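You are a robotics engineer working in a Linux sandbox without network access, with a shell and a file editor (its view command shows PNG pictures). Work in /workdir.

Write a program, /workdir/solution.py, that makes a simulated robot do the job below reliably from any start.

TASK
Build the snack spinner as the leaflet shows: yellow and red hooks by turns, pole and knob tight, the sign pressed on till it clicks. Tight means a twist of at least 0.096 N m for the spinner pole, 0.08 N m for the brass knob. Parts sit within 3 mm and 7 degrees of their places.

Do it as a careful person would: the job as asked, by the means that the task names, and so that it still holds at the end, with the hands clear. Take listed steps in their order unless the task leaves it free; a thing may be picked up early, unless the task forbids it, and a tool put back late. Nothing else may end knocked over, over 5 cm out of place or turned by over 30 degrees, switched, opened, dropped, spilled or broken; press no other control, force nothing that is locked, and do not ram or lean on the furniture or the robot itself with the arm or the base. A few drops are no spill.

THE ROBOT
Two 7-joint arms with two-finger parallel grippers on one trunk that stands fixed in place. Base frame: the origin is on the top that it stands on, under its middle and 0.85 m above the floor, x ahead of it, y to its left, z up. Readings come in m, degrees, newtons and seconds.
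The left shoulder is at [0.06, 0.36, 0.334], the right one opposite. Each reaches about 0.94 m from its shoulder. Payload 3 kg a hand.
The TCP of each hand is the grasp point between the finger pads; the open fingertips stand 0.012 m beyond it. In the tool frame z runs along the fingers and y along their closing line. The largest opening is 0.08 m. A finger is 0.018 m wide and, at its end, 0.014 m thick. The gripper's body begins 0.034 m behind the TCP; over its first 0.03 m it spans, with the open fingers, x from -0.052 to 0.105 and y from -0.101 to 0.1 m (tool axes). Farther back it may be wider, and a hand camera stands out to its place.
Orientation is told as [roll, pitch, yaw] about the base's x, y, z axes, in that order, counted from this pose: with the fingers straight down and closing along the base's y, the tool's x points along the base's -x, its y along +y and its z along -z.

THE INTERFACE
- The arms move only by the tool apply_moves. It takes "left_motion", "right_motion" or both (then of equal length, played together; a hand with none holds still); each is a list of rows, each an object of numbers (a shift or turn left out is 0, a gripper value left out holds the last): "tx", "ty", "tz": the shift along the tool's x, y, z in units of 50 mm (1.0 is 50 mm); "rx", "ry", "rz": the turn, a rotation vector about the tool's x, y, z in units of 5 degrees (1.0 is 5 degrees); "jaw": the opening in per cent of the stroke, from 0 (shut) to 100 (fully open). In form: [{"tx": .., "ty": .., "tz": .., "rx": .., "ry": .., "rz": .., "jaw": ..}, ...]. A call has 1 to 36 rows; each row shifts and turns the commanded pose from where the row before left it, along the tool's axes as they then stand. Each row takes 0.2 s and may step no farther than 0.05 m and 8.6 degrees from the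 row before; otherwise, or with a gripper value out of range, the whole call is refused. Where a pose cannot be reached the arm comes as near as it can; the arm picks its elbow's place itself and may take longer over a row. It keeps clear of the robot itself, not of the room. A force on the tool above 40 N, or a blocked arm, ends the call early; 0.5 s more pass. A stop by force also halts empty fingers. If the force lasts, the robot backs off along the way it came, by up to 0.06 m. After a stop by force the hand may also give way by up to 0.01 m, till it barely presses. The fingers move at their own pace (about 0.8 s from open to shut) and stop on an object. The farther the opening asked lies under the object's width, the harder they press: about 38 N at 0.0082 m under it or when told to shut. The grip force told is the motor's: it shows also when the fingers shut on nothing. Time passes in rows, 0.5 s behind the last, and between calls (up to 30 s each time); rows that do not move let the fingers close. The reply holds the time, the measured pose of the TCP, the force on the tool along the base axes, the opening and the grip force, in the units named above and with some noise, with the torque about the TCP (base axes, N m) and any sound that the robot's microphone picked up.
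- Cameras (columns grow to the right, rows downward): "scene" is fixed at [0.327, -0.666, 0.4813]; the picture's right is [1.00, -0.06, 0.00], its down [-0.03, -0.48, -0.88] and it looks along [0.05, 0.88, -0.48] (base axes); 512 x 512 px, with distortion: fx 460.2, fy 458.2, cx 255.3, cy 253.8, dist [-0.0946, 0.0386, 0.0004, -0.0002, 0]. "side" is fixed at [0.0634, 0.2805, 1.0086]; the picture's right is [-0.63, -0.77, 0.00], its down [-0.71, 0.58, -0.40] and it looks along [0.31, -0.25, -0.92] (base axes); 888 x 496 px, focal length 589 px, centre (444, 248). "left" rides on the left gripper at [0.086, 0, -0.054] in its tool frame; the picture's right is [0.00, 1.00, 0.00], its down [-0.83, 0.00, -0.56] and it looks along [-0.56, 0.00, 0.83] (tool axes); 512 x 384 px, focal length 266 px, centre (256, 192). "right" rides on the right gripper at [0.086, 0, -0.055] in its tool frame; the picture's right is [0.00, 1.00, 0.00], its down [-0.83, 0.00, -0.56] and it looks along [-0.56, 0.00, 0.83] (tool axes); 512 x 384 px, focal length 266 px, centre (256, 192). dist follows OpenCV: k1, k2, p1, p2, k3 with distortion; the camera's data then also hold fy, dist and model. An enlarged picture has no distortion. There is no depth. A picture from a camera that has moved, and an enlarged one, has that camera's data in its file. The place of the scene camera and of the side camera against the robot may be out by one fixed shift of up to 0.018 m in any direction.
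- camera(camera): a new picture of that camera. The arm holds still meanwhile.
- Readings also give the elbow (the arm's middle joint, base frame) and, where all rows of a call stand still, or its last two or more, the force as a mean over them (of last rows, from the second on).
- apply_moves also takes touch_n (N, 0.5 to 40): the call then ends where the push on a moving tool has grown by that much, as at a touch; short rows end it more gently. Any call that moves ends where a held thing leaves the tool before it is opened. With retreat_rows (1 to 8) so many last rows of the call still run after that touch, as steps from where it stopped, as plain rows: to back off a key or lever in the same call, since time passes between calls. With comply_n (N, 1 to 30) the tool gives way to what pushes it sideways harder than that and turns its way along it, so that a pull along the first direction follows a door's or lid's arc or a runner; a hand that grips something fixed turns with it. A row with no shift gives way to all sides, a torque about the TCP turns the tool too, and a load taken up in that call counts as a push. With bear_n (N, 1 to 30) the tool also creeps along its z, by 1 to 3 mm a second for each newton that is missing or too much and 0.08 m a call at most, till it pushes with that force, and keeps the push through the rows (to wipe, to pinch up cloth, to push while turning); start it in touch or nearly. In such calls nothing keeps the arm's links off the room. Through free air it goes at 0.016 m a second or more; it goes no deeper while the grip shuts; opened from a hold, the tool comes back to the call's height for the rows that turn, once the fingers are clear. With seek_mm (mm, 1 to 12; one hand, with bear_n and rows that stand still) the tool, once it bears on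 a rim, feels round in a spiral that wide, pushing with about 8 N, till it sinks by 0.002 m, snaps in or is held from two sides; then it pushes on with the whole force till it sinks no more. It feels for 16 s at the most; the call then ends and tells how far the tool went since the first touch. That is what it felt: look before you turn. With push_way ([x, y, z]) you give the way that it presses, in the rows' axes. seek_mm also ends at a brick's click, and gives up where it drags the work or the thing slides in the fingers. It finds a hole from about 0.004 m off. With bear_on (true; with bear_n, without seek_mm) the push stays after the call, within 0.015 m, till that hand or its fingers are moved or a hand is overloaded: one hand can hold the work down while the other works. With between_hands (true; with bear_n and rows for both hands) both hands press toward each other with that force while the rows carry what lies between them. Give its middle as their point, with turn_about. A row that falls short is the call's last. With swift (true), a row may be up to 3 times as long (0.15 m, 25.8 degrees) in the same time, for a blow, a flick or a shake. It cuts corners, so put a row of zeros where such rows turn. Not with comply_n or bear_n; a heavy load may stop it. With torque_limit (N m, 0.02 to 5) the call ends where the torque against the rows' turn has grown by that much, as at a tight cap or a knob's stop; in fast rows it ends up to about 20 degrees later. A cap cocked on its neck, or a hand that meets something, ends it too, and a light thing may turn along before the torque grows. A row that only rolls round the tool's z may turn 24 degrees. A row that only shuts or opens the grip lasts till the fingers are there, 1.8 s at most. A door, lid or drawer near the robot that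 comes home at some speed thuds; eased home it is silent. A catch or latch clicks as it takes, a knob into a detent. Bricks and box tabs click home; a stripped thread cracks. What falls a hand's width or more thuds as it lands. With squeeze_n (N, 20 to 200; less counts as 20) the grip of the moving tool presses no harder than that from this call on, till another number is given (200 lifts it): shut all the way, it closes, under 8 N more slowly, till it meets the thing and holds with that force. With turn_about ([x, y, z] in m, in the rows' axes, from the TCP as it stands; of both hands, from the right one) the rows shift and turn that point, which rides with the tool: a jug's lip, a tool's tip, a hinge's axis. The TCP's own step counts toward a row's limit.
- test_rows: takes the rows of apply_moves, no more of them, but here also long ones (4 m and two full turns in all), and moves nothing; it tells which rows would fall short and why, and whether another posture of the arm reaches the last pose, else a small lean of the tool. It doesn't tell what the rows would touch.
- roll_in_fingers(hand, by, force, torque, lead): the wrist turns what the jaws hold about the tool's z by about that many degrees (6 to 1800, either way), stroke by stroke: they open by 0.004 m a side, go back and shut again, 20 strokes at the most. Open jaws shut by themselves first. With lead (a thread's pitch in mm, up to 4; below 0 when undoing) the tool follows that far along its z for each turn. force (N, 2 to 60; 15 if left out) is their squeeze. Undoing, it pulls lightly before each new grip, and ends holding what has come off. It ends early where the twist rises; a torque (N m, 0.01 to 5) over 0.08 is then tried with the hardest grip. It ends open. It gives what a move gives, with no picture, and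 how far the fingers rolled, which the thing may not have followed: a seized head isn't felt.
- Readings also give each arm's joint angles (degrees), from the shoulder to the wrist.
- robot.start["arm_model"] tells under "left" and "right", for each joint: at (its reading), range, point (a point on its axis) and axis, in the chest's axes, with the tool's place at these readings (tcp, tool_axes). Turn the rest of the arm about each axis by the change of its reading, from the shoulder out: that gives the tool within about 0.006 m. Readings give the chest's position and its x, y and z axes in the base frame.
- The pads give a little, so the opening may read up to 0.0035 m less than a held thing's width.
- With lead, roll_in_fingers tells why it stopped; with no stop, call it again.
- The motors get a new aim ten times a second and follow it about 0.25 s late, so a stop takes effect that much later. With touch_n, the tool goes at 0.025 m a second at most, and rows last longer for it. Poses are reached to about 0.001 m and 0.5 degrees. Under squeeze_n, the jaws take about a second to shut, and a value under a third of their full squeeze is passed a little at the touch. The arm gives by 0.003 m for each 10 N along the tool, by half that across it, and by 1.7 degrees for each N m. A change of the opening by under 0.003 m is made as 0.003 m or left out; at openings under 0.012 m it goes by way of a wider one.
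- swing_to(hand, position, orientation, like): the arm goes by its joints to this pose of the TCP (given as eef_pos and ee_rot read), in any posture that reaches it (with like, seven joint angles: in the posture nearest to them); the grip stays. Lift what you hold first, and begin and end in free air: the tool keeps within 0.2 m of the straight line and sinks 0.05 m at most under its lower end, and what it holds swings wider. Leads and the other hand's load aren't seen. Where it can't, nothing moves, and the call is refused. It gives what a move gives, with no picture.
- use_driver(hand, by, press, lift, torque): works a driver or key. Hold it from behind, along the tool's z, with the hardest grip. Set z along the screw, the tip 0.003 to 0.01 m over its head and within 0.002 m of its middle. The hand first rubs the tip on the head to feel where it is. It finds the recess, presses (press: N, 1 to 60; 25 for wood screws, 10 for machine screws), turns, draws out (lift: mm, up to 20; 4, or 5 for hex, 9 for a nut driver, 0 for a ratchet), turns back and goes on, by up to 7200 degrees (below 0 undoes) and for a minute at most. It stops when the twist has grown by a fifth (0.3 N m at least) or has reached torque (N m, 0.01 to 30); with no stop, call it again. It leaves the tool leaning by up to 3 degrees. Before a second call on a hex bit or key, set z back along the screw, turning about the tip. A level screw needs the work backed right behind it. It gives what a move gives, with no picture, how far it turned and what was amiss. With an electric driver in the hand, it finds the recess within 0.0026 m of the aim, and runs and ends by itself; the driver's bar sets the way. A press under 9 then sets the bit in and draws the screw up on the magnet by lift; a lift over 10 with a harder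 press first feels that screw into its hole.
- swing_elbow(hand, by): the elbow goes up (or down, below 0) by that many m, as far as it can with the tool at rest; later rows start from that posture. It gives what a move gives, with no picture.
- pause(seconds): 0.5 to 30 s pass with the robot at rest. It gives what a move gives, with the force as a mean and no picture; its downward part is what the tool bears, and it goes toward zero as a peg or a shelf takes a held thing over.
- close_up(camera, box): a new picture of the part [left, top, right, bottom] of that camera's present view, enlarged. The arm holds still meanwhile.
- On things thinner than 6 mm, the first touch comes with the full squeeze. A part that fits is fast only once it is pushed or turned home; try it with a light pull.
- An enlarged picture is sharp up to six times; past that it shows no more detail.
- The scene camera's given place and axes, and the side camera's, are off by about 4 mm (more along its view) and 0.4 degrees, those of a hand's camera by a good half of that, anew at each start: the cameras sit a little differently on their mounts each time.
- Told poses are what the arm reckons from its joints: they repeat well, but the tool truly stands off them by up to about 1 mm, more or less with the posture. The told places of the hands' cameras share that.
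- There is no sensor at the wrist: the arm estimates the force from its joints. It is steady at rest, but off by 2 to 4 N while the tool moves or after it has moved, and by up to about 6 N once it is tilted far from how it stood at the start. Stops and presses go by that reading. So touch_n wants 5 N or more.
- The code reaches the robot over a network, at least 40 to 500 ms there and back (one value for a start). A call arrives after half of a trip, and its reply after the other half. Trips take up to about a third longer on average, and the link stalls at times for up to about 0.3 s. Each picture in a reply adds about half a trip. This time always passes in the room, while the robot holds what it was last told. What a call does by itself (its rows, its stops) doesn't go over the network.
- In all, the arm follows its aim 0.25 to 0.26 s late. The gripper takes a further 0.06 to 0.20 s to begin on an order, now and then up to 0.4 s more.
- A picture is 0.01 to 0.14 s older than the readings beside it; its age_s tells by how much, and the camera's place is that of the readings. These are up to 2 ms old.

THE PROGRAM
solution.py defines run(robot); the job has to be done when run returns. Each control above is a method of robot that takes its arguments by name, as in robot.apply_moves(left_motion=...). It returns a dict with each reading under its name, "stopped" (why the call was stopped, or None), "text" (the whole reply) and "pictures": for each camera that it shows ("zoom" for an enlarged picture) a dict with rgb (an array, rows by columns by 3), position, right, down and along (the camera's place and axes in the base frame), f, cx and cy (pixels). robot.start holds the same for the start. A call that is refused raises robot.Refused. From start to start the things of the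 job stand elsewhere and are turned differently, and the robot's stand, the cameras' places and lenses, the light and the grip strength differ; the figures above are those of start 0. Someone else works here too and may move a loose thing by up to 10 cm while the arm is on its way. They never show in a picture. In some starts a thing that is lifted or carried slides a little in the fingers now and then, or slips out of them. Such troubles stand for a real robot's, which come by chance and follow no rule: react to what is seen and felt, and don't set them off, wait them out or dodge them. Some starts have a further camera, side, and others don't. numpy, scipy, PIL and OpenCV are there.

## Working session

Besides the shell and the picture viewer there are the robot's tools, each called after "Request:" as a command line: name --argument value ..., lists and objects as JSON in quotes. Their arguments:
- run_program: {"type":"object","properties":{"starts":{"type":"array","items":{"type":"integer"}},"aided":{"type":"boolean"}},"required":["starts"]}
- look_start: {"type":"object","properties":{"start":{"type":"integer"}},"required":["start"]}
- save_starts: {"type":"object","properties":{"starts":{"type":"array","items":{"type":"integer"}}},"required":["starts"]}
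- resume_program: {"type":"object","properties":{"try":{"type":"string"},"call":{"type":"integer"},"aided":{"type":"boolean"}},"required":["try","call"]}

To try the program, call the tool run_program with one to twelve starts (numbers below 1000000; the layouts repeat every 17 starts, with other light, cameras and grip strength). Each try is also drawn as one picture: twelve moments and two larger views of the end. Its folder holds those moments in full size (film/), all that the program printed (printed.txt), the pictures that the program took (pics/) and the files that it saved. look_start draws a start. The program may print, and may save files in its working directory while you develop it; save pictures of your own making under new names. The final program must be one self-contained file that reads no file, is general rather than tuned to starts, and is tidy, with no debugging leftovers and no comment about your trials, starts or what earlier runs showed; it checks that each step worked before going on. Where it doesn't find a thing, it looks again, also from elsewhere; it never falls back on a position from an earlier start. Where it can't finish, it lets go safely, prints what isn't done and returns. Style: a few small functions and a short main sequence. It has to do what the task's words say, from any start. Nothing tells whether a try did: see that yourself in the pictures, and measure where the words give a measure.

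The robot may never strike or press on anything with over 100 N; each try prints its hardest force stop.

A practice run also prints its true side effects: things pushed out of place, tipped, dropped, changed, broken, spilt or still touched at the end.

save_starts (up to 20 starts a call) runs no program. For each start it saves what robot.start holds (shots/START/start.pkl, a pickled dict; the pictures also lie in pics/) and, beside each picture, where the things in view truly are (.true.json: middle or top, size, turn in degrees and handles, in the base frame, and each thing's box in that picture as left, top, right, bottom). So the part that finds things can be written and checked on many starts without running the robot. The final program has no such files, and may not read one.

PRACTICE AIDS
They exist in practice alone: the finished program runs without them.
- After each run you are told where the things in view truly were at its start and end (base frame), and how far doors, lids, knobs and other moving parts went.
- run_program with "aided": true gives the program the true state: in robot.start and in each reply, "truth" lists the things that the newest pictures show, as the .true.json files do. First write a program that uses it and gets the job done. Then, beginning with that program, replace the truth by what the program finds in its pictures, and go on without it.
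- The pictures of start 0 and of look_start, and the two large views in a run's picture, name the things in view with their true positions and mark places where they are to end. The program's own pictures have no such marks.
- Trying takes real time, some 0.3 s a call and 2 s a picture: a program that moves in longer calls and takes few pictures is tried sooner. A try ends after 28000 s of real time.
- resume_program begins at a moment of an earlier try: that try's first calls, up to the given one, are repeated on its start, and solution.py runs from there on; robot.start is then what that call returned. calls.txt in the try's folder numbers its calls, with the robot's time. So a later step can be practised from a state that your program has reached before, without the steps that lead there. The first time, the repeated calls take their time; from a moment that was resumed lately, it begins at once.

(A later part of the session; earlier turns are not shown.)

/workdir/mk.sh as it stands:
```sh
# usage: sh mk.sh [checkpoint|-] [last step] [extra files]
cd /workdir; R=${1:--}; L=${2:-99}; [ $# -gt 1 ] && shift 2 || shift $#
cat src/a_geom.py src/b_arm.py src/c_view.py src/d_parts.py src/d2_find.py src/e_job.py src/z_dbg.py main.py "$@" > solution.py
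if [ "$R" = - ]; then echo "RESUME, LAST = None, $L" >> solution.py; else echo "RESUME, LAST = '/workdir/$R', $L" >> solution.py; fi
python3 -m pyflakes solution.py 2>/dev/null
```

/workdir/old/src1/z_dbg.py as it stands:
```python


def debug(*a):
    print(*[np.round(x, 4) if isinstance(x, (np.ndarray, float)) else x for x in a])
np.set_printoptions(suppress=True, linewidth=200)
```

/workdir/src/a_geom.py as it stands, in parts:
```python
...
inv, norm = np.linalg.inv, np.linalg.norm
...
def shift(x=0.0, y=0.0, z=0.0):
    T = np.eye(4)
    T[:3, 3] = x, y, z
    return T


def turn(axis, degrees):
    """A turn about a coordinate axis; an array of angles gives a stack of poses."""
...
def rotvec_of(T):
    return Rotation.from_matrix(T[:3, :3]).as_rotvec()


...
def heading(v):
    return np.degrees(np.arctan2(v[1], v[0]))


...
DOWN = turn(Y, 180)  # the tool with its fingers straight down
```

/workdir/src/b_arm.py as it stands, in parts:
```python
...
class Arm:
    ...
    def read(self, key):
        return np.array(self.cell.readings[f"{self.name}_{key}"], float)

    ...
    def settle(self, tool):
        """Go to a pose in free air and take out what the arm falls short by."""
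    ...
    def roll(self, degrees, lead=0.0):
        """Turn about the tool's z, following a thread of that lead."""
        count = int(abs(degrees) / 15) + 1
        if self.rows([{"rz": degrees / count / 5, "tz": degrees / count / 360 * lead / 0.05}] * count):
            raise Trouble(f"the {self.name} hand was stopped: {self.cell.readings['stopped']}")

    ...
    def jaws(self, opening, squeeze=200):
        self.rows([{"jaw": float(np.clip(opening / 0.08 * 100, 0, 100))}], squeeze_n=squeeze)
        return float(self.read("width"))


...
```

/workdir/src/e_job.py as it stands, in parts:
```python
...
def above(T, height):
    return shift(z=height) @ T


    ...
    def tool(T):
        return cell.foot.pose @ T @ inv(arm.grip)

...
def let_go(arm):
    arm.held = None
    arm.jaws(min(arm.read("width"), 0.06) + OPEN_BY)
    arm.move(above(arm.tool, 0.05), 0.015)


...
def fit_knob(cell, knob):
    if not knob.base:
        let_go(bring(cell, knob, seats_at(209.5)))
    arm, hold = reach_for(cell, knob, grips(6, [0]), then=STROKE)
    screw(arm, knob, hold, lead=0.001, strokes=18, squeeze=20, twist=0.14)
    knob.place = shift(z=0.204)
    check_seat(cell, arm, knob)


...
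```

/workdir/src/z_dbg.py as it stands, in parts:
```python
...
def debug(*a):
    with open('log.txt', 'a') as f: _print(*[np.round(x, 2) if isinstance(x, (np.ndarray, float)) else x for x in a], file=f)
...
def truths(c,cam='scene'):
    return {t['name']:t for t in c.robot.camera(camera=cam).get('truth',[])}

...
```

```bash
cd /workdir && for s in 63 64; do echo == $s; grep -E "^[0-9]+ [0-9]+ [0-9]+ g" runs/056_start$s/log.txt | awk '$1>=4' | sed 's/  */ /g; s/None \[\]//' | cut -c1-170; done
```

```text
== 63
4 60 0 g 36.4 shut [1.6 0.6 0. ] 0.2 load [-1.3 0.5 1.9] tw 0.0 -0.01 abs 0.05 0.05 d [ 0.5 -0.1 -0.5] yaw [0. 0. 0.] [0. 0.] 
5 60 0 g 36.1 shut [ 1.6 -0.5 -0.8] 0.12 load [ 3.5 -0.2 1.7] tw 0.02 0.01 abs 0.06 0.04 d [ 0.9 -0.1 -0.3] yaw [0. 0. 0.] [0. 0.] 
6 60 0 g 36.1 shut [ 0. -0.1 0.2] -0.08 load [ 2.8 -1.3 1.5] tw 0.11 0.11 abs 0.18 0.07 d [ 0.7 -0.1 -0.3] yaw [ 0. -120. 0.] [370. 95.] 
7 60 0 g 36.3 shut [1.2 1.2 0. ] 0.12 load [-0.3 0.5 0.3] tw 0.13 0.08 abs 0.02 -0.11 d [ 0.3 -0.3 -0.4] yaw [ 0. -115. 0.] [370. 95.] 
8 60 0 g 36.3 shut [1.2 1.3 1.7] 0.09 load [-3.8 -8.4 1.6] tw 0.07 0.03 abs 0.21 0.14 d [-1.5 -2.8 -0.2] yaw [ -6. -11. 0.] [364. 93.] 
9 60 0 g 36.4 shut [-9.1 -1.9 1.5] 0.19 load [-0.2 3. 0. ] tw 0.27 0.18 abs 0.33 0.06 d [ 2.5 1.8 -0.8] yaw [-5. -6. 0.] [372. 96.] 
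10 60 0 g 36.1 shut [7.8 3.3 0.1] 0.0 load [-6. -8.8 1.5] tw 0.16 0.1 abs 0.34 0.18 d [-1.8 -2.4 0.2] yaw [-10. -10. 0.] [362. 93.] 
11 60 0 g 35.8 shut [-10.6 -0.3 0.4] 0.23 load [-1.1 4.3 0. ] tw 0.17 0.13 abs 0.05 -0.12 d [ 3. 0.5 -2.3] yaw [-16. -16. 0.] [372. 95.] 
12 60 10 g 35.5 shut [6.5 1.7 0.6] 0.05 load [3.8 3.9 8.8] tw 0.23 0.15 abs 0.28 0.05 d [ 2.2 0.9 -0.9] yaw [0. 0. 0.] [372. 95.] 
13 60 10 g 35.8 shut [ 7.2 2.7 -0.1] 0.2 load [0.8 5.5 9.3] tw 0.39 0.25 abs 0.55 0.16 d [ 1.2 0.9 -0.4] yaw [0. 0. 0.] [372. 95.] 
14 60 10 g 36.0 shut [7.4 2.4 0.8] 0.08 load [ 1. 4.3 10.6] tw 0.25 0.2 abs 0.13 -0.12 d [ 0.7 0.8 -2. ] yaw [-1. -1. 0.] [372. 95.] 
15 60 10 g 36.3 shut [6.5 2.1 0.4] -0.08 load [ 1.9 4. 10.2] tw 0.19 0.21 abs 0.23 0.04 d [ 2. 0.3 -1. ] yaw [0. 0. 0.] [372. 95.] 
16 60 20 g 35.8 shut [7.6 2.8 0.3] 0.28 load [ 3.3 2.2 17.1] tw 0.18 0.11 abs 0.39 0.21 d [ 2. 0. -2.9] yaw [0. 0. 0.] [372. 95.] 
17 60 20 g 36.3 shut [ 5.5 3.2 -0.8] 0.18 load [ 2.1 7.4 16.9] tw 0.35 0.22 abs 0.35 0.0 d [ 2.2 -0.1 -2.2] yaw [0. 0. 0.] [372. 95.] 
18 60 20 g 35.9 shut [4.9 0.9 1.1] -0.07 load [ 0.7 3.6 17.7] tw 0.17 0.12 abs 0.21 0.04 d [ 2.3 -0.2 -2.9] yaw [0. 0. 0.] [372. 95.] 
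19 60 20 g 35.7 shut [7.3 2.5 1.2] 0.24 load [ 3.2 2.3 17.4] tw 0.35 0.29 abs 0.4 0.05 d [ 2.2 -0.1 -2.4] yaw [0. 0. 0.] [372. 95.] 
4 20 0 g 18.3 shut [-1.1 1.1 0.6] -0.03 load [0.3 0. 0.2] tw -0.01 -0.02 abs -0.04 -0.03 d [-0.5 0.4 -0.9] yaw [0. 0. 0.] [0. 0.] 
5 20 0 g 16.6 shut [0.3 1.8 1.9] -0.01 load [-3.2 1.3 0.5] tw -0.04 -0.02 abs -0.01 0.03 d [-0.9 0.2 -0.6] yaw [0. 0. 0.] [0. 0.] 
6 20 0 g 17.6 shut [-0.5 0.8 1.9] 0.01 load [-5.1 0.5 -0.1] tw 0.0 -0.01 abs -0.02 -0.02 d [-1.2 0.2 -1.1] yaw [0. 0. 0.] [0. 0.] 
7 20 0 g 17.7 shut [-0.2 2.1 1.1] 0.1 load [-4.2 0.8 0.2] tw 0.0 0.0 abs -0.05 -0.05 d [-1.1 0.2 0.1] yaw [0. 0. 0.] [0. 0.] 
8 20 0 g 17.3 shut [-1.1 0.6 2.9] -0.02 load [-2.5 0.5 1.2] tw 0.1 0.1 abs -0.02 -0.12 d [-0.5 -0. -0.2] yaw [0. 0. 0.] [0. 0.] 
9 20 0 g 17.8 shut [-3.2 0.7 1. ] 0.0 load [-2.7 0.2 0.8] tw -0.01 0.0 abs -0.04 -0.03 d [-0.6 0.1 -0.3] yaw [0. 0. 0.] [0. 0.] 
10 20 0 g 17.9 shut [0.4 1.7 0.3] 0.08 load [-3.2 1.2 0.5] tw 0.01 0.01 abs -0.02 -0.03 d [-0.6 0.3 -0.4] yaw [0. 0. 0.] [0. 0.] 
11 20 0 g 17.0 shut [-1.2 1.1 1.8] -0.03 load [-5.1 0.7 0.1] tw 0.0 0.0 abs -0.12 -0.12 d [-1.2 0.1 -0.5] yaw [0. 0. 0.] [0. 0.] 
12 20 0 g 18.0 shut [0.2 0.9 2.2] -0.04 load [-4.8 0.2 0.5] tw -0.03 -0.03 abs 0.01 0.04 d [-1.6 0.2 -0.5] yaw [0. 0. 0.] [0. 0.] 
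13 20 0 g 17.2 shut [-4.6 0.3 3.1] -0.05 load [-3.3 1.7 0.2] tw 0.02 0.02 abs -0.07 -0.09 d [-1. 0.1 -0.1] yaw [0. 0. 0.] [0. 0.] 
14 20 0 g 17.4 shut [-0.7 1.7 3.7] 0.07 load [-1.8 2.8 0.2] tw 0.01 0.0 abs 0.05 0.04 d [-1.5 -0.1 -0.3] yaw [0. 0. 0.] [0. 0.] 
15 20 0 g 18.1 shut [-0.1 0.5 2.7] -0.01 load [-2.8 0.8 -0.2] tw 0.02 0.02 abs 0.01 -0.01 d [-0.9 0.1 -1.3] yaw [0. 0. 0.] [0. 0.] 
16 20 0 g 17.5 shut [-3.2 0. 2.9] -0.1 load [-2.3 -0.4 0. ] tw 0.0 -0.01 abs 0.03 0.03 d [-0.4 0.4 -0. ] yaw [ 0. 0. 121.] [372. 95.] 
17 20 0 g 21.9 shut [-0.3 1.9 2.1] -0.04 load [-2. 0.9 0.1] tw 0.11 0.04 abs 0.08 -0.03 d [-0.2 -0. -0.5] yaw [ 0. 0. -116.] [372. 95.] 
18 20 0 g 18.2 shut [-1.8 -1.4 2.9] 0.0 load [ 1.9 -1. -0.1] tw 0.07 0.07 abs 0.13 0.06 d [ 0.7 -0. -0.3] yaw [ 0. -1. -5.] [372. 95.] 
19 20 0 g 18.6 shut [-2.3 1.1 3.1] 0.01 load [ 0.6 -0.7 0.1] tw 0.04 0.0 abs -0.01 -0.05 d [-0.3 0.2 -0.4] yaw [0. 0. 0.] [372. 95.] 
20 20 0 g 18.4 shut [-1.4 1.4 1.9] -0.13 load [-0.4 0.6 0.2] tw 0.08 0.05 abs 0.08 0.0 d [0.3 0.2 0.5] yaw [0. 0. 0.] [372. 95.] 
21 20 10 g 18.4 shut [-1.8 -0.1 1. ] 0.07 load [-0.4 -0.6 4.2] tw 0.15 0.13 abs 0.04 -0.11 d [ 0.4 0.2 -8.1] yaw [0. 0. 0.] [372. 95.] 
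22 20 10 g 18.8 shut [-0.3 1.3 1.6] -0.03 load [-1.1 0.9 4.5] tw 0.13 0.13 abs 0.2 0.07 d [-0.2 -0.1 -8.1] yaw [0. 0. 0.] [372. 95.] 
23 20 10 g 19.1 shut [0.1 0.5 1.7] 0.0 load [2.4 0.1 4.3] tw 0.08 0.14 abs 0.11 0.03 d [ 0.1 0.3 -8. ] yaw [0. 0. 0.] [372. 95.] 
24 28 10 g 25.7 shut [-1.7 -2.4 3.3] 0.0 load [ 0.9 -1.6 6.1] tw 0.2 0.15 abs 0.22 0.02 d [ 1. 0.4 -5.2] yaw [0. 0. 0.] [372. 95.] 
25 28 10 g 26.0 shut [-1.2 2.5 1.9] -0.07 load [-1.1 -2. 5.8] tw 0.2 0.2 abs 0.27 0.07 d [ 0.9 0.4 -5. ] yaw [ 0. 0. -1.] [372. 95.] 
26 28 10 g 25.6 shut [0.4 0.8 2.5] 0.03 load [1.8 0.1 4.9] tw 0.16 0.16 abs 0.18 0.02 d [ 0.6 0.1 -7. ] yaw [0. 0. 0.] [372. 95.] 
27 28 16 g 26.8 shut [-0.5 0.7 2.6] -0.01 load [ 0.2 -1.4 8.3] tw 0.21 0.17 abs 0.33 0.12 d [ 0.4 0.2 -10. ] yaw [0. 0. 0.] [372. 95.] 
28 28 16 g 26.8 shut [-0.8 1.7 2. ] -0.1 load [ 1.5 -1.6 9.5] tw 0.2 0.18 abs 0.29 0.09 d [ 1.7 0.4 -11.7] yaw [0. 0. 0.] [372. 95.] 
29 28 16 g 27.3 shut [-1.8 1. 1.6] -0.02 load [ 0.9 -1.8 8.8] tw 0.18 0.17 abs 0.26 0.08 d [ 0.9 0.2 -10.5] yaw [0. 0. 0.] [372. 95.] 
== 64
4 60 0 g 39.6 shut [ 1.5 0.6 -0.1] -0.04 load [-0.1 -0.4 2.4] tw 0.03 0.04 abs 0.07 0.04 d [ 1.1 -0.1 -0.5] yaw [0. 0. 0.] [0. 0.] 
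5 60 0 g 40.0 shut [ 2. 2. -1.4] -0.04 load [ 3.1 -1.5 2.1] tw 0.08 0.04 abs 0.18 0.1 d [ 0.9 -0.1 -0.8] yaw [0. 0. 0.] [0. 0.] 
6 60 0 g 39.8 shut [ 1.3 1.1 -0.1] -0.06 load [2.4 0.7 0. ] tw -0.03 -0.03 abs -0.05 -0.02 d [ 1. -0.1 -0.2] yaw [ 0. -120. 0.] [354. 152.] 
7 60 0 g 39.5 shut [ 0.7 1.7 -0.9] 0.05 load [ 3.1 -1.6 1.7] tw 0.25 0.22 abs 0.22 -0.03 d [ 1.1 -0.2 0. ] yaw [ 0. -119. 0.] [354. 152.] 
8 60 0 g 40.1 shut [ 0.9 1. -1.1] 0.06 load [-1.6 0.6 3.1] tw 0.24 0.13 abs 0.22 -0.02 d [-0. 0.1 0.7] yaw [ 0. -2. 0.] [354. 152.] 
9 60 0 g 40.1 shut [ 0.9 0.5 -0.8] -0.09 load [ 2.1 -0.7 2. ] tw 0.09 0.1 abs 0.07 -0.02 d [ 0.6 -0.4 0.1] yaw [-1. 0. 0.] [354. 151.] 
10 60 0 g 40.2 shut [ 2. 0.7 -0.8] -0.06 load [ 1.1 -1.2 2.4] tw 0.1 0.05 abs 0.11 0.01 d [ 0.1 -0.2 -0.5] yaw [-1. -1. 0.] [354. 151.] 
11 60 0 g 40.0 shut [ 1.7 0.2 -1.8] -0.01 load [ 1.6 -1. 2. ] tw -0.08 -0.14 abs 0.03 0.11 d [ 0.5 -0.6 0.1] yaw [0. 0. 0.] [354. 151.] 
12 60 10 g 40.5 shut [ 1. 0.7 -0.7] -0.09 load [-0.1 -3.8 9.9] tw 0.15 0.03 abs 0.23 0.08 d [ 0.7 -0.4 -1.3] yaw [ 0. -1. 0.] [354. 151.] 
13 60 10 g 39.9 shut [ 2.3 1.3 -0.7] 0.02 load [ 2.9 -5.4 10.7] tw 0.11 0.04 abs 0.08 -0.03 d [ 1.1 -0.9 -1.4] yaw [-1. 0. 0.] [354. 151.] 
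14 60 10 g 39.7 shut [-0.6 0.2 -0.8] -0.04 load [ 7.2 -9.7 10.7] tw 0.19 0.22 abs 0.13 -0.06 d [ 5.4 -2.4 -0.3] yaw [ 0. -1. 0.] [353. 151.] 
15 60 10 g 39.8 shut [-1. -1.5 -0.5] 0.01 load [ 0.4 -4.9 10.4] tw 0.14 0.07 abs 0.15 0.01 d [ 1.4 -1.3 -1. ] yaw [0. 0. 0.] [353. 151.] 
16 60 20 g 40.2 shut [-0.2 -1.1 -1. ] -0.03 load [ 5.5 -12.4 21. ] tw 0.26 0.19 abs 0.18 -0.08 d [ 4.4 -2.4 -2.1] yaw [-1. 0. 0.] [353. 151.] 
17 60 20 g 39.8 shut [-0.5 -0.5 0.1] -0.05 load [ 0.8 -8.9 19.1] tw 0.13 0.02 abs 0.19 0.06 d [ 2.4 -1.5 -2.7] yaw [0. 0. 0.] [353. 151.] 
18 60 20 g 39.8 shut [-1.5 -1.3 -0.5] -0.03 load [ 5.5 -11.2 18.3] tw 0.19 0.17 abs 0.23 0.04 d [ 4.4 -2.4 -4.2] yaw [0. 0. 0.] [353. 151.] 
19 60 20 g 40.2 shut [-2.1 -3.3 0. ] -0.02 load [ 5.9 -9.2 18.7] tw 0.1 0.11 abs 0.15 0.05 d [ 5. -2.5 -3. ] yaw [0. 0. 0.] [353. 151.] 
4 20 0 g 19.6 shut [ 0.1 -0.7 -0.6] 0.09 load [-2.6 0.8 -0.3] tw -0.06 -0.05 abs 0.0 0.06 d [-0.5 -0.4 -0.2] yaw [0. 0. 0.] [0. 0.] 
5 20 0 g 19.4 shut [-1. -0.3 0.1] 0.03 load [-2.6 -0.5 -0.3] tw 0.03 0.03 abs 0.02 -0.01 d [-0.4 -0.1 0.1] yaw [0. 0. 0.] [0. 0.] 
6 20 0 g 19.2 shut [ 0.3 -0.4 -0.5] 0.0 load [ 0.1 0.3 -0.1] tw 0.0 -0.01 abs -0.06 -0.06 d [-0.2 0.2 0.1] yaw [0. 0. 0.] [0. 0.] 
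7 20 0 g 19.8 shut [-0.8 -0.9 0. ] 0.01 load [-0.6 -0.6 0. ] tw 0.0 0.0 abs -0.01 -0.01 d [-0.5 -0.1 -0.9] yaw [0. 0. 0.] [0. 0.] 
8 20 0 g 19.9 shut [-1.4 -1.6 -0.1] 0.04 load [-0.4 0.1 0.4] tw -0.01 -0.01 abs 0.12 0.13 d [-0.5 -0.4 -0.7] yaw [0. 0. 0.] [0. 0.] 
9 20 0 g 19.6 shut [-0.2 -1.3 -0.2] -0.03 load [0.3 0.1 0. ] tw 0.0 0.0 abs 0.12 0.12 d [-0.3 0.5 -0.1] yaw [0. 0. 0.] [0. 0.] 
10 20 0 g 18.7 shut [ 0.4 -0.9 -0.2] -0.01 load [1.6 1.6 0.1] tw -0.07 -0.07 abs -0.07 0.0 d [-0.2 0.4 -0.4] yaw [0. 0. 0.] [0. 0.] 
11 20 0 g 19.6 shut [-0.9 -0.2 0. ] -0.02 load [-2. 1.3 0.1] tw -0.02 -0.03 abs 0.0 0.02 d [-0.6 -0.4 -0.3] yaw [0. 0. 0.] [0. 0.] 
12 20 0 g 19.3 shut [-0.5 -0.3 0.6] 0.04 load [ 0.3 0.1 -0.1] tw -0.03 -0.01 abs 0.07 0.1 d [-0.6 0.3 0.4] yaw [0. 0. 0.] [0. 0.] 
13 20 0 g 18.2 shut [-0.7 -1.3 -1.2] 0.11 load [-0.2 0.1 -0.1] tw 0.01 -0.02 abs -0.01 -0.02 d [-0.1 0.3 -0.6] yaw [0. 0. 0.] [0. 0.] 
14 20 0 g 19.2 shut [-1. 0.3 0.7] 0.09 load [-3.1 1.3 0.3] tw 0.02 0.0 abs 0.12 0.1 d [-0.6 -0.6 -1. ] yaw [0. 0. 0.] [0. 0.] 
15 20 0 g 19.1 shut [-0.2 -0.8 1.4] 0.07 load [0.5 0.2 0. ] tw -0.03 -0.02 abs -0.01 0.02 d [-0.3 -0. -0.1] yaw [0. 0. 0.] [0. 0.] 
16 20 0 g 18.6 shut [-0.2 0.1 0.8] 0.06 load [-2.4 -3.1 -0.4] tw -0.07 -0.06 abs 0.07 0.14 d [-0.3 0.1 -1. ] yaw [ 0. 0. 120.] [353. 151.] 
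17 20 0 g 19.0 shut [ 2.1 -1.8 1.4] 0.04 load [ 0.3 -0.6 0.1] tw 0.1 0.08 abs 0.09 -0.01 d [-0.2 0.3 0.5] yaw [ 0. 0. -115.] [353. 151.] 
18 20 0 g 20.0 shut [-2. -2. 0.8] 0.02 load [-0.3 -0.2 0.1] tw 0.09 0.01 abs 0.16 0.07 d [-0.4 0.1 -0.4] yaw [ 0. -1. -6.] [353. 151.] 
19 20 0 g 19.9 shut [-1. -0.3 -0.1] 0.1 load [0. 0.3 0.1] tw 0.05 -0.01 abs 0.12 0.07 d [-0.1 0.1 0.1] yaw [0. 0. 0.] [353. 151.] 
20 20 0 g 19.9 shut [-0.5 0.1 -0.5] 0.04 load [-2.2 1.1 0.5] tw 0.0 -0.04 abs 0.09 0.09 d [-0.3 -0. 0.1] yaw [0. 0. 0.] [353. 151.] 
21 20 10 g 21.2 shut [ 0.3 -0.6 -0.2] 0.0 load [-0.5 -0.8 3.6] tw 0.17 0.16 abs 0.15 -0.02 d [ 0.4 1.1 -8.2] yaw [0. 0. 0.] [353. 151.] 
22 20 10 g 20.8 shut [-1.4 -1.5 0.6] 0.1 load [-0.6 -1.4 5. ] tw 0.07 0.05 abs 0.18 0.11 d [ 0.2 0.7 -7.7] yaw [0. 0. 0.] [353. 151.] 
23 20 10 g 21.3 shut [-0.2 0.4 0.5] 0.05 load [-1.2 -0.5 4.8] tw 0.07 0.06 abs 0.19 0.12 d [-0.2 0.3 -8.7] yaw [0. 0. 0.] [353. 151.] 
24 28 10 g 25.9 shut [-1.1 -0.3 -0.1] 0.1 load [-0.9 0.8 6.4] tw 0.1 0.09 abs 0.14 0.04 d [ 0.1 0.2 -7.8] yaw [0. 0. 0.] [353. 151.] 
25 28 10 g 25.3 shut [-0.5 -0.6 0.7] 0.03 load [-0.3 -0.4 6.7] tw 0.09 0.07 abs 0.16 0.07 d [ 0.6 0.9 -6. ] yaw [0. 0. 0.] [353. 151.] 
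26 28 10 g 25.3 shut [-1. -1.4 0.6] 0.09 load [0.2 0.5 5.3] tw 0.1 0.1 abs 0.17 0.07 d [ 0.2 0.6 -7.6] yaw [0. 0. 0.] [353. 151.] 
27 28 16 g 26.2 shut [-0.2 -1. 0.9] 0.02 load [-2.1 -3.8 12.1] tw 0.27 0.21 abs 0.28 0.01 d [ 0.1 0.6 -10.5] yaw [0. 0. 0.] [353. 151.] 
28 28 16 g 25.5 shut [-0.9 -1.6 1. ] 0.04 load [ 1.1 0.2 11. ] tw 0.1 0.08 abs 0.22 0.12 d [ 1.9 2.1 -10.6] yaw [0. 0. 0.] [353. 151.] 
29 28 16 g 25.6 shut [ 0.4 -0.2 0.3] 0.04 load [0.6 1.3 8.9] tw 0.17 0.15 abs 0.29 0.12 d [ 0.6 0.9 -12.8] yaw [0. 0. 0.] [353. 151.] 
```

```bash
cd /workdir && cat > x4.py <<'E'


def yaws(cell):
    t = truths(cell)
    return np.array([t[n]['yaw'] if n in t else np.nan for n in ('spinner foot', 'spinner pole', 'brass knob')]), np.array(t['spinner foot']['centre'][:2]) * 1000

def screw(arm, part, hold, lead, strokes, squeeze, twist):
    cell = arm.cell
    start = shift(*(part.pose @ hold)[:3, 3]) @ turn(Z, heading(-arm.tool[:3, X])) @ DOWN
    lims = (0.15, 0.2, 0.25, 0.3, 0.4, 0.5)
    if part is cell.pole:
        plan = [(20, 0, 24, l) for l in (0.1, 0.1, 0.15, 0.15, 0.2)] + [(20, 0, 120, 0)] * (strokes - 1) + [(60, 12, 24, 0)] * 5 + [(60, 12, 24, l) for l in lims]
    else:
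        plan = [(20, 0, 24, l) for l in (0.1, 0.1, 0.15, 0.15, 0.2)] + [(20, 0, 120, 0)] * (strokes - 1) + [(26, 12, 24, 0)] * 4 + [(26, 12, 24, l) for l in lims] + [(32, 12, 24, 0)] * 4
    y0, _ = yaws(cell); done = 0
    for k, (sq, press, deg, lim) in enumerate(plan):
        arm.settle(start)
        arm.jaws(0, sq)
        f0 = np.r_[arm.read("ft_force"), arm.read("torque")[Z]]
        n = 9 if deg > 50 else 6
        rows = [{"rz": deg / n / 5, "tz": deg / n / 360 * lead / 0.05}] * n
        st = arm.rows(rows, **({'bear_n': press} if press else {}), **({'torque_limit': lim} if lim else {}))
        f1 = np.r_[arm.read("ft_force"), arm.read("torque")[Z]]; d = (arm.tool - start)[:3, 3] * 1000; g = arm.read('grip_force')
        went = np.degrees(rotvec_of(inv(start) @ arm.tool))[Z]
        arm.jaws(part.width + 0.008)
        f2 = np.r_[arm.read("ft_force"), arm.read("torque")[Z]]
        if deg < 50 or k >= strokes + 2:
            y1, c = yaws(cell)
            debug(k, sq, press, 'lim', lim, 'went', went, 'g', g, 'load', (f1 - f2)[:3].round(1), 'tw', f1[3] - f2[3], 'd', d.round(1), 'yaw', (y1 - y0 + 180) % 360 - 180, c, str(st)[:90], cell.sounds)
            y0 = y1
        if not press: start = above(start, -went / 360 * lead)
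        if deg > 50: arm.roll(-120)
    let_go(arm)
E
sed -i 's/reach_for(cell, knob, grips(6, \[0\])/reach_for(cell, knob, grips(2, [0])/' src/e_job.py; sh mk.sh - 4 x4.py
```

```text
(no output)
```

Request:
run_program --starts '[63,64,52]' --aided true

```text
start 63: the program ran to its end; ended at 1120 s after 1039 calls; force stops 0; side effects: none; picture: runs/057_start63/film.png
truly, at the start (base frame, m): spinner foot middle [0.37, 0.094, 0.018], turned -23.0 degrees; bearing ring middle [0.248, -0.051, 0.004], turned 32.0 degrees; spinner hub middle [0.348, -0.11, 0.021], turned 22.0 degrees; yellow hook middle [0.265, 0.36, 0.023], turned -95.0 degrees; yellow hook middle [0.305, 0.357, 0.023], turned -95.0 degrees; red hook middle [0.344, 0.354, 0.023], turned -95.0 degrees; red hook middle [0.384, 0.35, 0.023], turned -95.0 degrees; yellow hook middle [0.424, 0.347, 0.023], turned -95.0 degrees; red hook middle [0.464, 0.344, 0.023], turned -95.0 degrees; spinner pole middle [0.366, -0.222, 0.106], turned -98.0 degrees; brass knob middle [0.289, -0.207, 0.023], turned 50.0 degrees; snack sign middle [0.431, -0.185, 0.042], turned -98.0 degrees; spinner leaflet middle [0.63, 0.058, 0.133], turned -88.0 degrees; crown cap middle [0.49, -0.343, 0.273], turned -52.0 degrees; hook board middle [0.364, 0.348, 0.011], turned -95.0 degrees; crown cap middle [0.392, -0.351, 0.273], turned -76.0 degrees
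truly, at the end (base frame, m): spinner foot middle [0.37, 0.095, 0.018], turned -23.0 degrees; bearing ring middle [0.369, 0.094, 0.176], turned 62.0 degrees; spinner hub middle [0.369, 0.095, 0.191], turned -158.0 degrees; yellow hook middle [0.265, 0.36, 0.023], turned -95.0 degrees; yellow hook middle [0.305, 0.357, 0.023], turned -95.0 degrees; red hook middle [0.344, 0.354, 0.023], turned -95.0 degrees; red hook middle [0.384, 0.35, 0.023], turned -95.0 degrees; yellow hook middle [0.424, 0.347, 0.023], turned -95.0 degrees; red hook middle [0.464, 0.344, 0.023], turned -95.0 degrees; spinner pole middle [0.37, 0.095, 0.118], turned -96.0 degrees; brass knob middle [0.37, 0.095, 0.224], turned -121.0 degrees; snack sign middle [0.431, -0.185, 0.042], turned -98.0 degrees; crown cap middle [0.392, -0.351, 0.273], turned -76.0 degrees; crown cap middle [0.49, -0.343, 0.273], turned -52.0 degrees; crown cap middle [0.513, -0.463, 0.273], turned -112.0 degrees
truly, parts that move: ring pull turns from 0 (shut) to 85 (open) degrees: -0 at the start, -0 to -0 on the way, -0 at the end
brass knob: the brass knob does not go on to the spinner
brass knob: the brass knob does not go on to the spinner
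DONE

start 64: the program ran to its end; ended at 1066 s after 726 calls; force stops 0; side effects: none; picture: runs/057_start64/film.png
truly, at the start (base frame, m): spinner foot middle [0.354, 0.152, 0.018], turned 176.0 degrees; bearing ring middle [0.484, -0.209, 0.004], turned 55.0 degrees; spinner hub middle [0.377, -0.067, 0.021], turned 171.0 degrees; yellow hook middle [0.245, 0.354, 0.023], turned -90.0 degrees; yellow hook middle [0.285, 0.354, 0.023], turned -90.0 degrees; red hook middle [0.325, 0.354, 0.023], turned -90.0 degrees; red hook middle [0.365, 0.354, 0.023], turned -90.0 degrees; yellow hook middle [0.405, 0.354, 0.023], turned -90.0 degrees; red hook middle [0.445, 0.354, 0.023], turned -90.0 degrees; spinner pole middle [0.375, -0.185, 0.106], turned -90.0 degrees; brass knob middle [0.155, -0.126, 0.013], turned -2.0 degrees; snack sign middle [0.435, -0.14, 0.042], turned -90.0 degrees; spinner leaflet middle [0.626, 0.029, 0.133], turned -91.0 degrees; hook board middle [0.345, 0.35, 0.011], turned -90.0 degrees; right curtain middle [0.176, 0.723, 0.359], slid to 0.6446 (shut 0.0, open 0.806); bean packet middle [0.18, 0.59, 0.06], turned -90.0 degrees
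truly, at the end (base frame, m): spinner foot middle [0.354, 0.152, 0.018], turned 176.0 degrees; bearing ring middle [0.354, 0.151, 0.176], turned -61.0 degrees; spinner hub middle [0.354, 0.151, 0.191], turned 37.0 degrees; yellow hook middle [0.245, 0.354, 0.023], turned -90.0 degrees; yellow hook middle [0.285, 0.354, 0.023], turned -90.0 degrees; red hook middle [0.325, 0.354, 0.023], turned -90.0 degrees; red hook middle [0.365, 0.354, 0.023], turned -90.0 degrees; yellow hook middle [0.405, 0.354, 0.023], turned -90.0 degrees; red hook middle [0.445, 0.354, 0.023], turned -90.0 degrees; spinner pole middle [0.354, 0.152, 0.118], turned -30.0 degrees; brass knob middle [0.354, 0.152, 0.224], turned 105.0 degrees; snack sign middle [0.434, -0.14, 0.042], turned -90.0 degrees; crown cap middle [0.392, -0.351, 0.273], turned -76.0 degrees; crown cap middle [0.49, -0.343, 0.273], turned -52.0 degrees; crown cap middle [0.513, -0.463, 0.273], turned -112.0 degrees
truly, parts that move: right curtain slides from 0 (shut) to 806 (open) mm: 644.6 at the start, 644.6 to 644.6 on the way, 644.6 at the end; ring pull turns from 0 (shut) to 85 (open) degrees: -0 at the start, -0 to -0 on the way, -0 at the end
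DONE

start 52: the program crashed; ended at 572 s after 424 calls; force stops 0; side effects: spinner knob is still touched; picture: runs/057_start52/film.png
truly, at the start (base frame, m): spinner foot middle [0.318, 0.19, 0.018], turned -133.0 degrees; bearing ring middle [0.436, -0.129, 0.004], turned 89.0 degrees; spinner hub middle [0.354, -0.007, 0.021], turned -93.0 degrees; yellow hook middle [0.242, 0.452, 0.023], turned -89.0 degrees; yellow hook middle [0.282, 0.452, 0.023], turned -89.0 degrees; red hook middle [0.322, 0.453, 0.023], turned -89.0 degrees; red hook middle [0.362, 0.453, 0.023], turned -89.0 degrees; yellow hook middle [0.402, 0.454, 0.023], turned -89.0 degrees; red hook middle [0.442, 0.454, 0.023], turned -89.0 degrees; spinner pole middle [0.381, -0.078, 0.106], turned -93.0 degrees; brass knob middle [0.292, -0.096, 0.023], turned -43.0 degrees; snack sign middle [0.443, -0.036, 0.042], turned -93.0 degrees; spinner leaflet middle [0.638, 0.128, 0.133], turned -90.0 degrees; hook board middle [0.342, 0.449, 0.011], turned -89.0 degrees; crown cap middle [0.49, -0.243, 0.273], turned -52.0 degrees; bean packet middle [0.18, 0.69, 0.06], turned -90.0 degrees
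truly, at the end (base frame, m): spinner foot middle [0.318, 0.19, 0.018], turned -133.0 degrees; bearing ring middle [0.318, 0.19, 0.176], turned -15.0 degrees; spinner hub middle [0.318, 0.19, 0.191], turned -75.0 degrees; yellow hook middle [0.242, 0.452, 0.023], turned -89.0 degrees; yellow hook middle [0.282, 0.452, 0.023], turned -89.0 degrees; red hook middle [0.322, 0.453, 0.023], turned -89.0 degrees; red hook middle [0.362, 0.453, 0.023], turned -89.0 degrees; yellow hook middle [0.402, 0.454, 0.023], turned -89.0 degrees; red hook middle [0.442, 0.454, 0.023], turned -89.0 degrees; spinner pole middle [0.318, 0.19, 0.118], turned -59.0 degrees; brass knob middle [0.324, 0.359, 0.66], turned 156.0 degrees; snack sign middle [0.442, -0.035, 0.042], turned -92.0 degrees; crown cap middle [0.392, -0.251, 0.273], turned -76.0 degrees; crown cap middle [0.49, -0.243, 0.273], turned -52.0 degrees; ring pull middle [0.28, -0.302, 0.164], turned to -0.0 degrees (shut 0.0, open 85.0); crown cap middle [0.421, -0.385, 0.273], turned -98.0 degrees
truly, parts that move: ring pull turns from 0 (shut) to 85 (open) degrees: -0 at the start, -0 to -0 on the way, -0 at the end
 88, in _run_code
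  File "solution.py", line 1392, in run
    persist(cell, *step)
    ~~~~~~~^^^^^^^^^^^^^
  File "solution.py", line 1323, in persist
    recover(cell)
    ~~~~~~~^^^^^^
  File "solution.py", line 1295, in recover
    locate_spinner(cell, [arm.picture(above(cell.foot.pose, 0.12)[:3, 3], 0.14)], yaw=180)
    ~~~~~~~~~~~~~~^^^^^^^^^^^^^^^^^^^^^^^^^^^^^^^^^^^^^^^^^^^^^^^^^^^^^^^^^^^^^^^^^^^^^^^^
  File "solution.py", line 974, in locate_spinner
    locate(spinner, views, [(spinner.pose, (0.003, 0.003, 0.0007, 0.1, 0.1, yaw))], but.solids if but else [], (0.008, 0.008, 0), np.arange(-yaw, yaw, 3))
    ~~~~~~^^^^^^^^^^^^^^^^^^^^^^^^^^^^^^^^^^^^^^^^^^^^^^^^^^^^^^^^^^^^^^^^^^^^^^^^^^^^^^^^^^^^^^^^^^^^^^^^^^^^^^^^^^^^^^^^^^^^^^^^^^^^^^^^^^^^^^^^^^^^^^^^
  File "solution.py", line 959, in locate
    found = [(*best_fit(part.shape, T, views, (grid(reach, 0.001)[:, None] @ T @ turn(Z, yaws)).reshape(-1, 4, 4), play, screens), play)
               ~~~~~~~~^^^^^^^^^^^^^^^^^^^^^^^^^^^^^^^^^^^^^^^^^^^^^^^^^^^^^^^^^^^^^^^^^^^^^^^^^^^^^^^^^^^^^^^^^^^^^^^^^^^^^^^^^^
  File "solution.py", line 684, in best_fit
    return max(fits(shape, [guess], views, lambda _: poses, play, screens), key=merit)
               ~~~~^^^^^^^^^^^^^^^^^^^^^^^^^^^^^^^^^^^^^^^^^^^^^^^^^^^^^^^
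  File "solution.py", line 672, in fits
    scores = [support(shape, T, views, near, 4, screens) for T, near in zip(guesses, poses)]
              ~~~~~~~^^^^^^^^^^^^^^^^^^^^^^^^^^^^^^^^^^^
  File "solution.py", line 654, in support
    across, along = (norm(view.sample(pixels + blur * way, blur) - view.sample(pixels - blur * way, blur), axis=-1)
    ^^^^^^^^^^^^^
  File "solution.py", line 654, in <genexpr>
    across, along = (norm(view.sample(pixels + blur * way, blur) - view.sample(pixels - blur * way, blur), axis=-1)
                          ~~~~~~~~~~~^^^^^^^^^^^^^^^^^^^^^^^^^^^
  File "solution.py", line 486, in sample
    return cv2.remap(self.blurred[blur], pixels[..., 0], pixels[..., 1], cv2.INTER_LINEAR, borderMode=cv2.BORDER_REPLICATE)
           ~~~~~~~~~^^^^^^^^^^^^^^^^^^^^^^^^^^^^^^^^^^^^^^^^^^^^^^^^^^^^^^^^^^^^^^^^^^^^^^^^^^^^^^^^^^^^^^^^^^^^^^^^^^^^^^^
cv2.error: OpenCV(4.12.0) /io/opencv/modules/imgproc/src/imgwarp.cpp:1713: error: (-215:Assertion failed) dst.cols < SHRT_MAX && dst.rows < SHRT_MAX && src.cols < SHRT_MAX && src.rows < SHRT_MAX in function 'remap'
```

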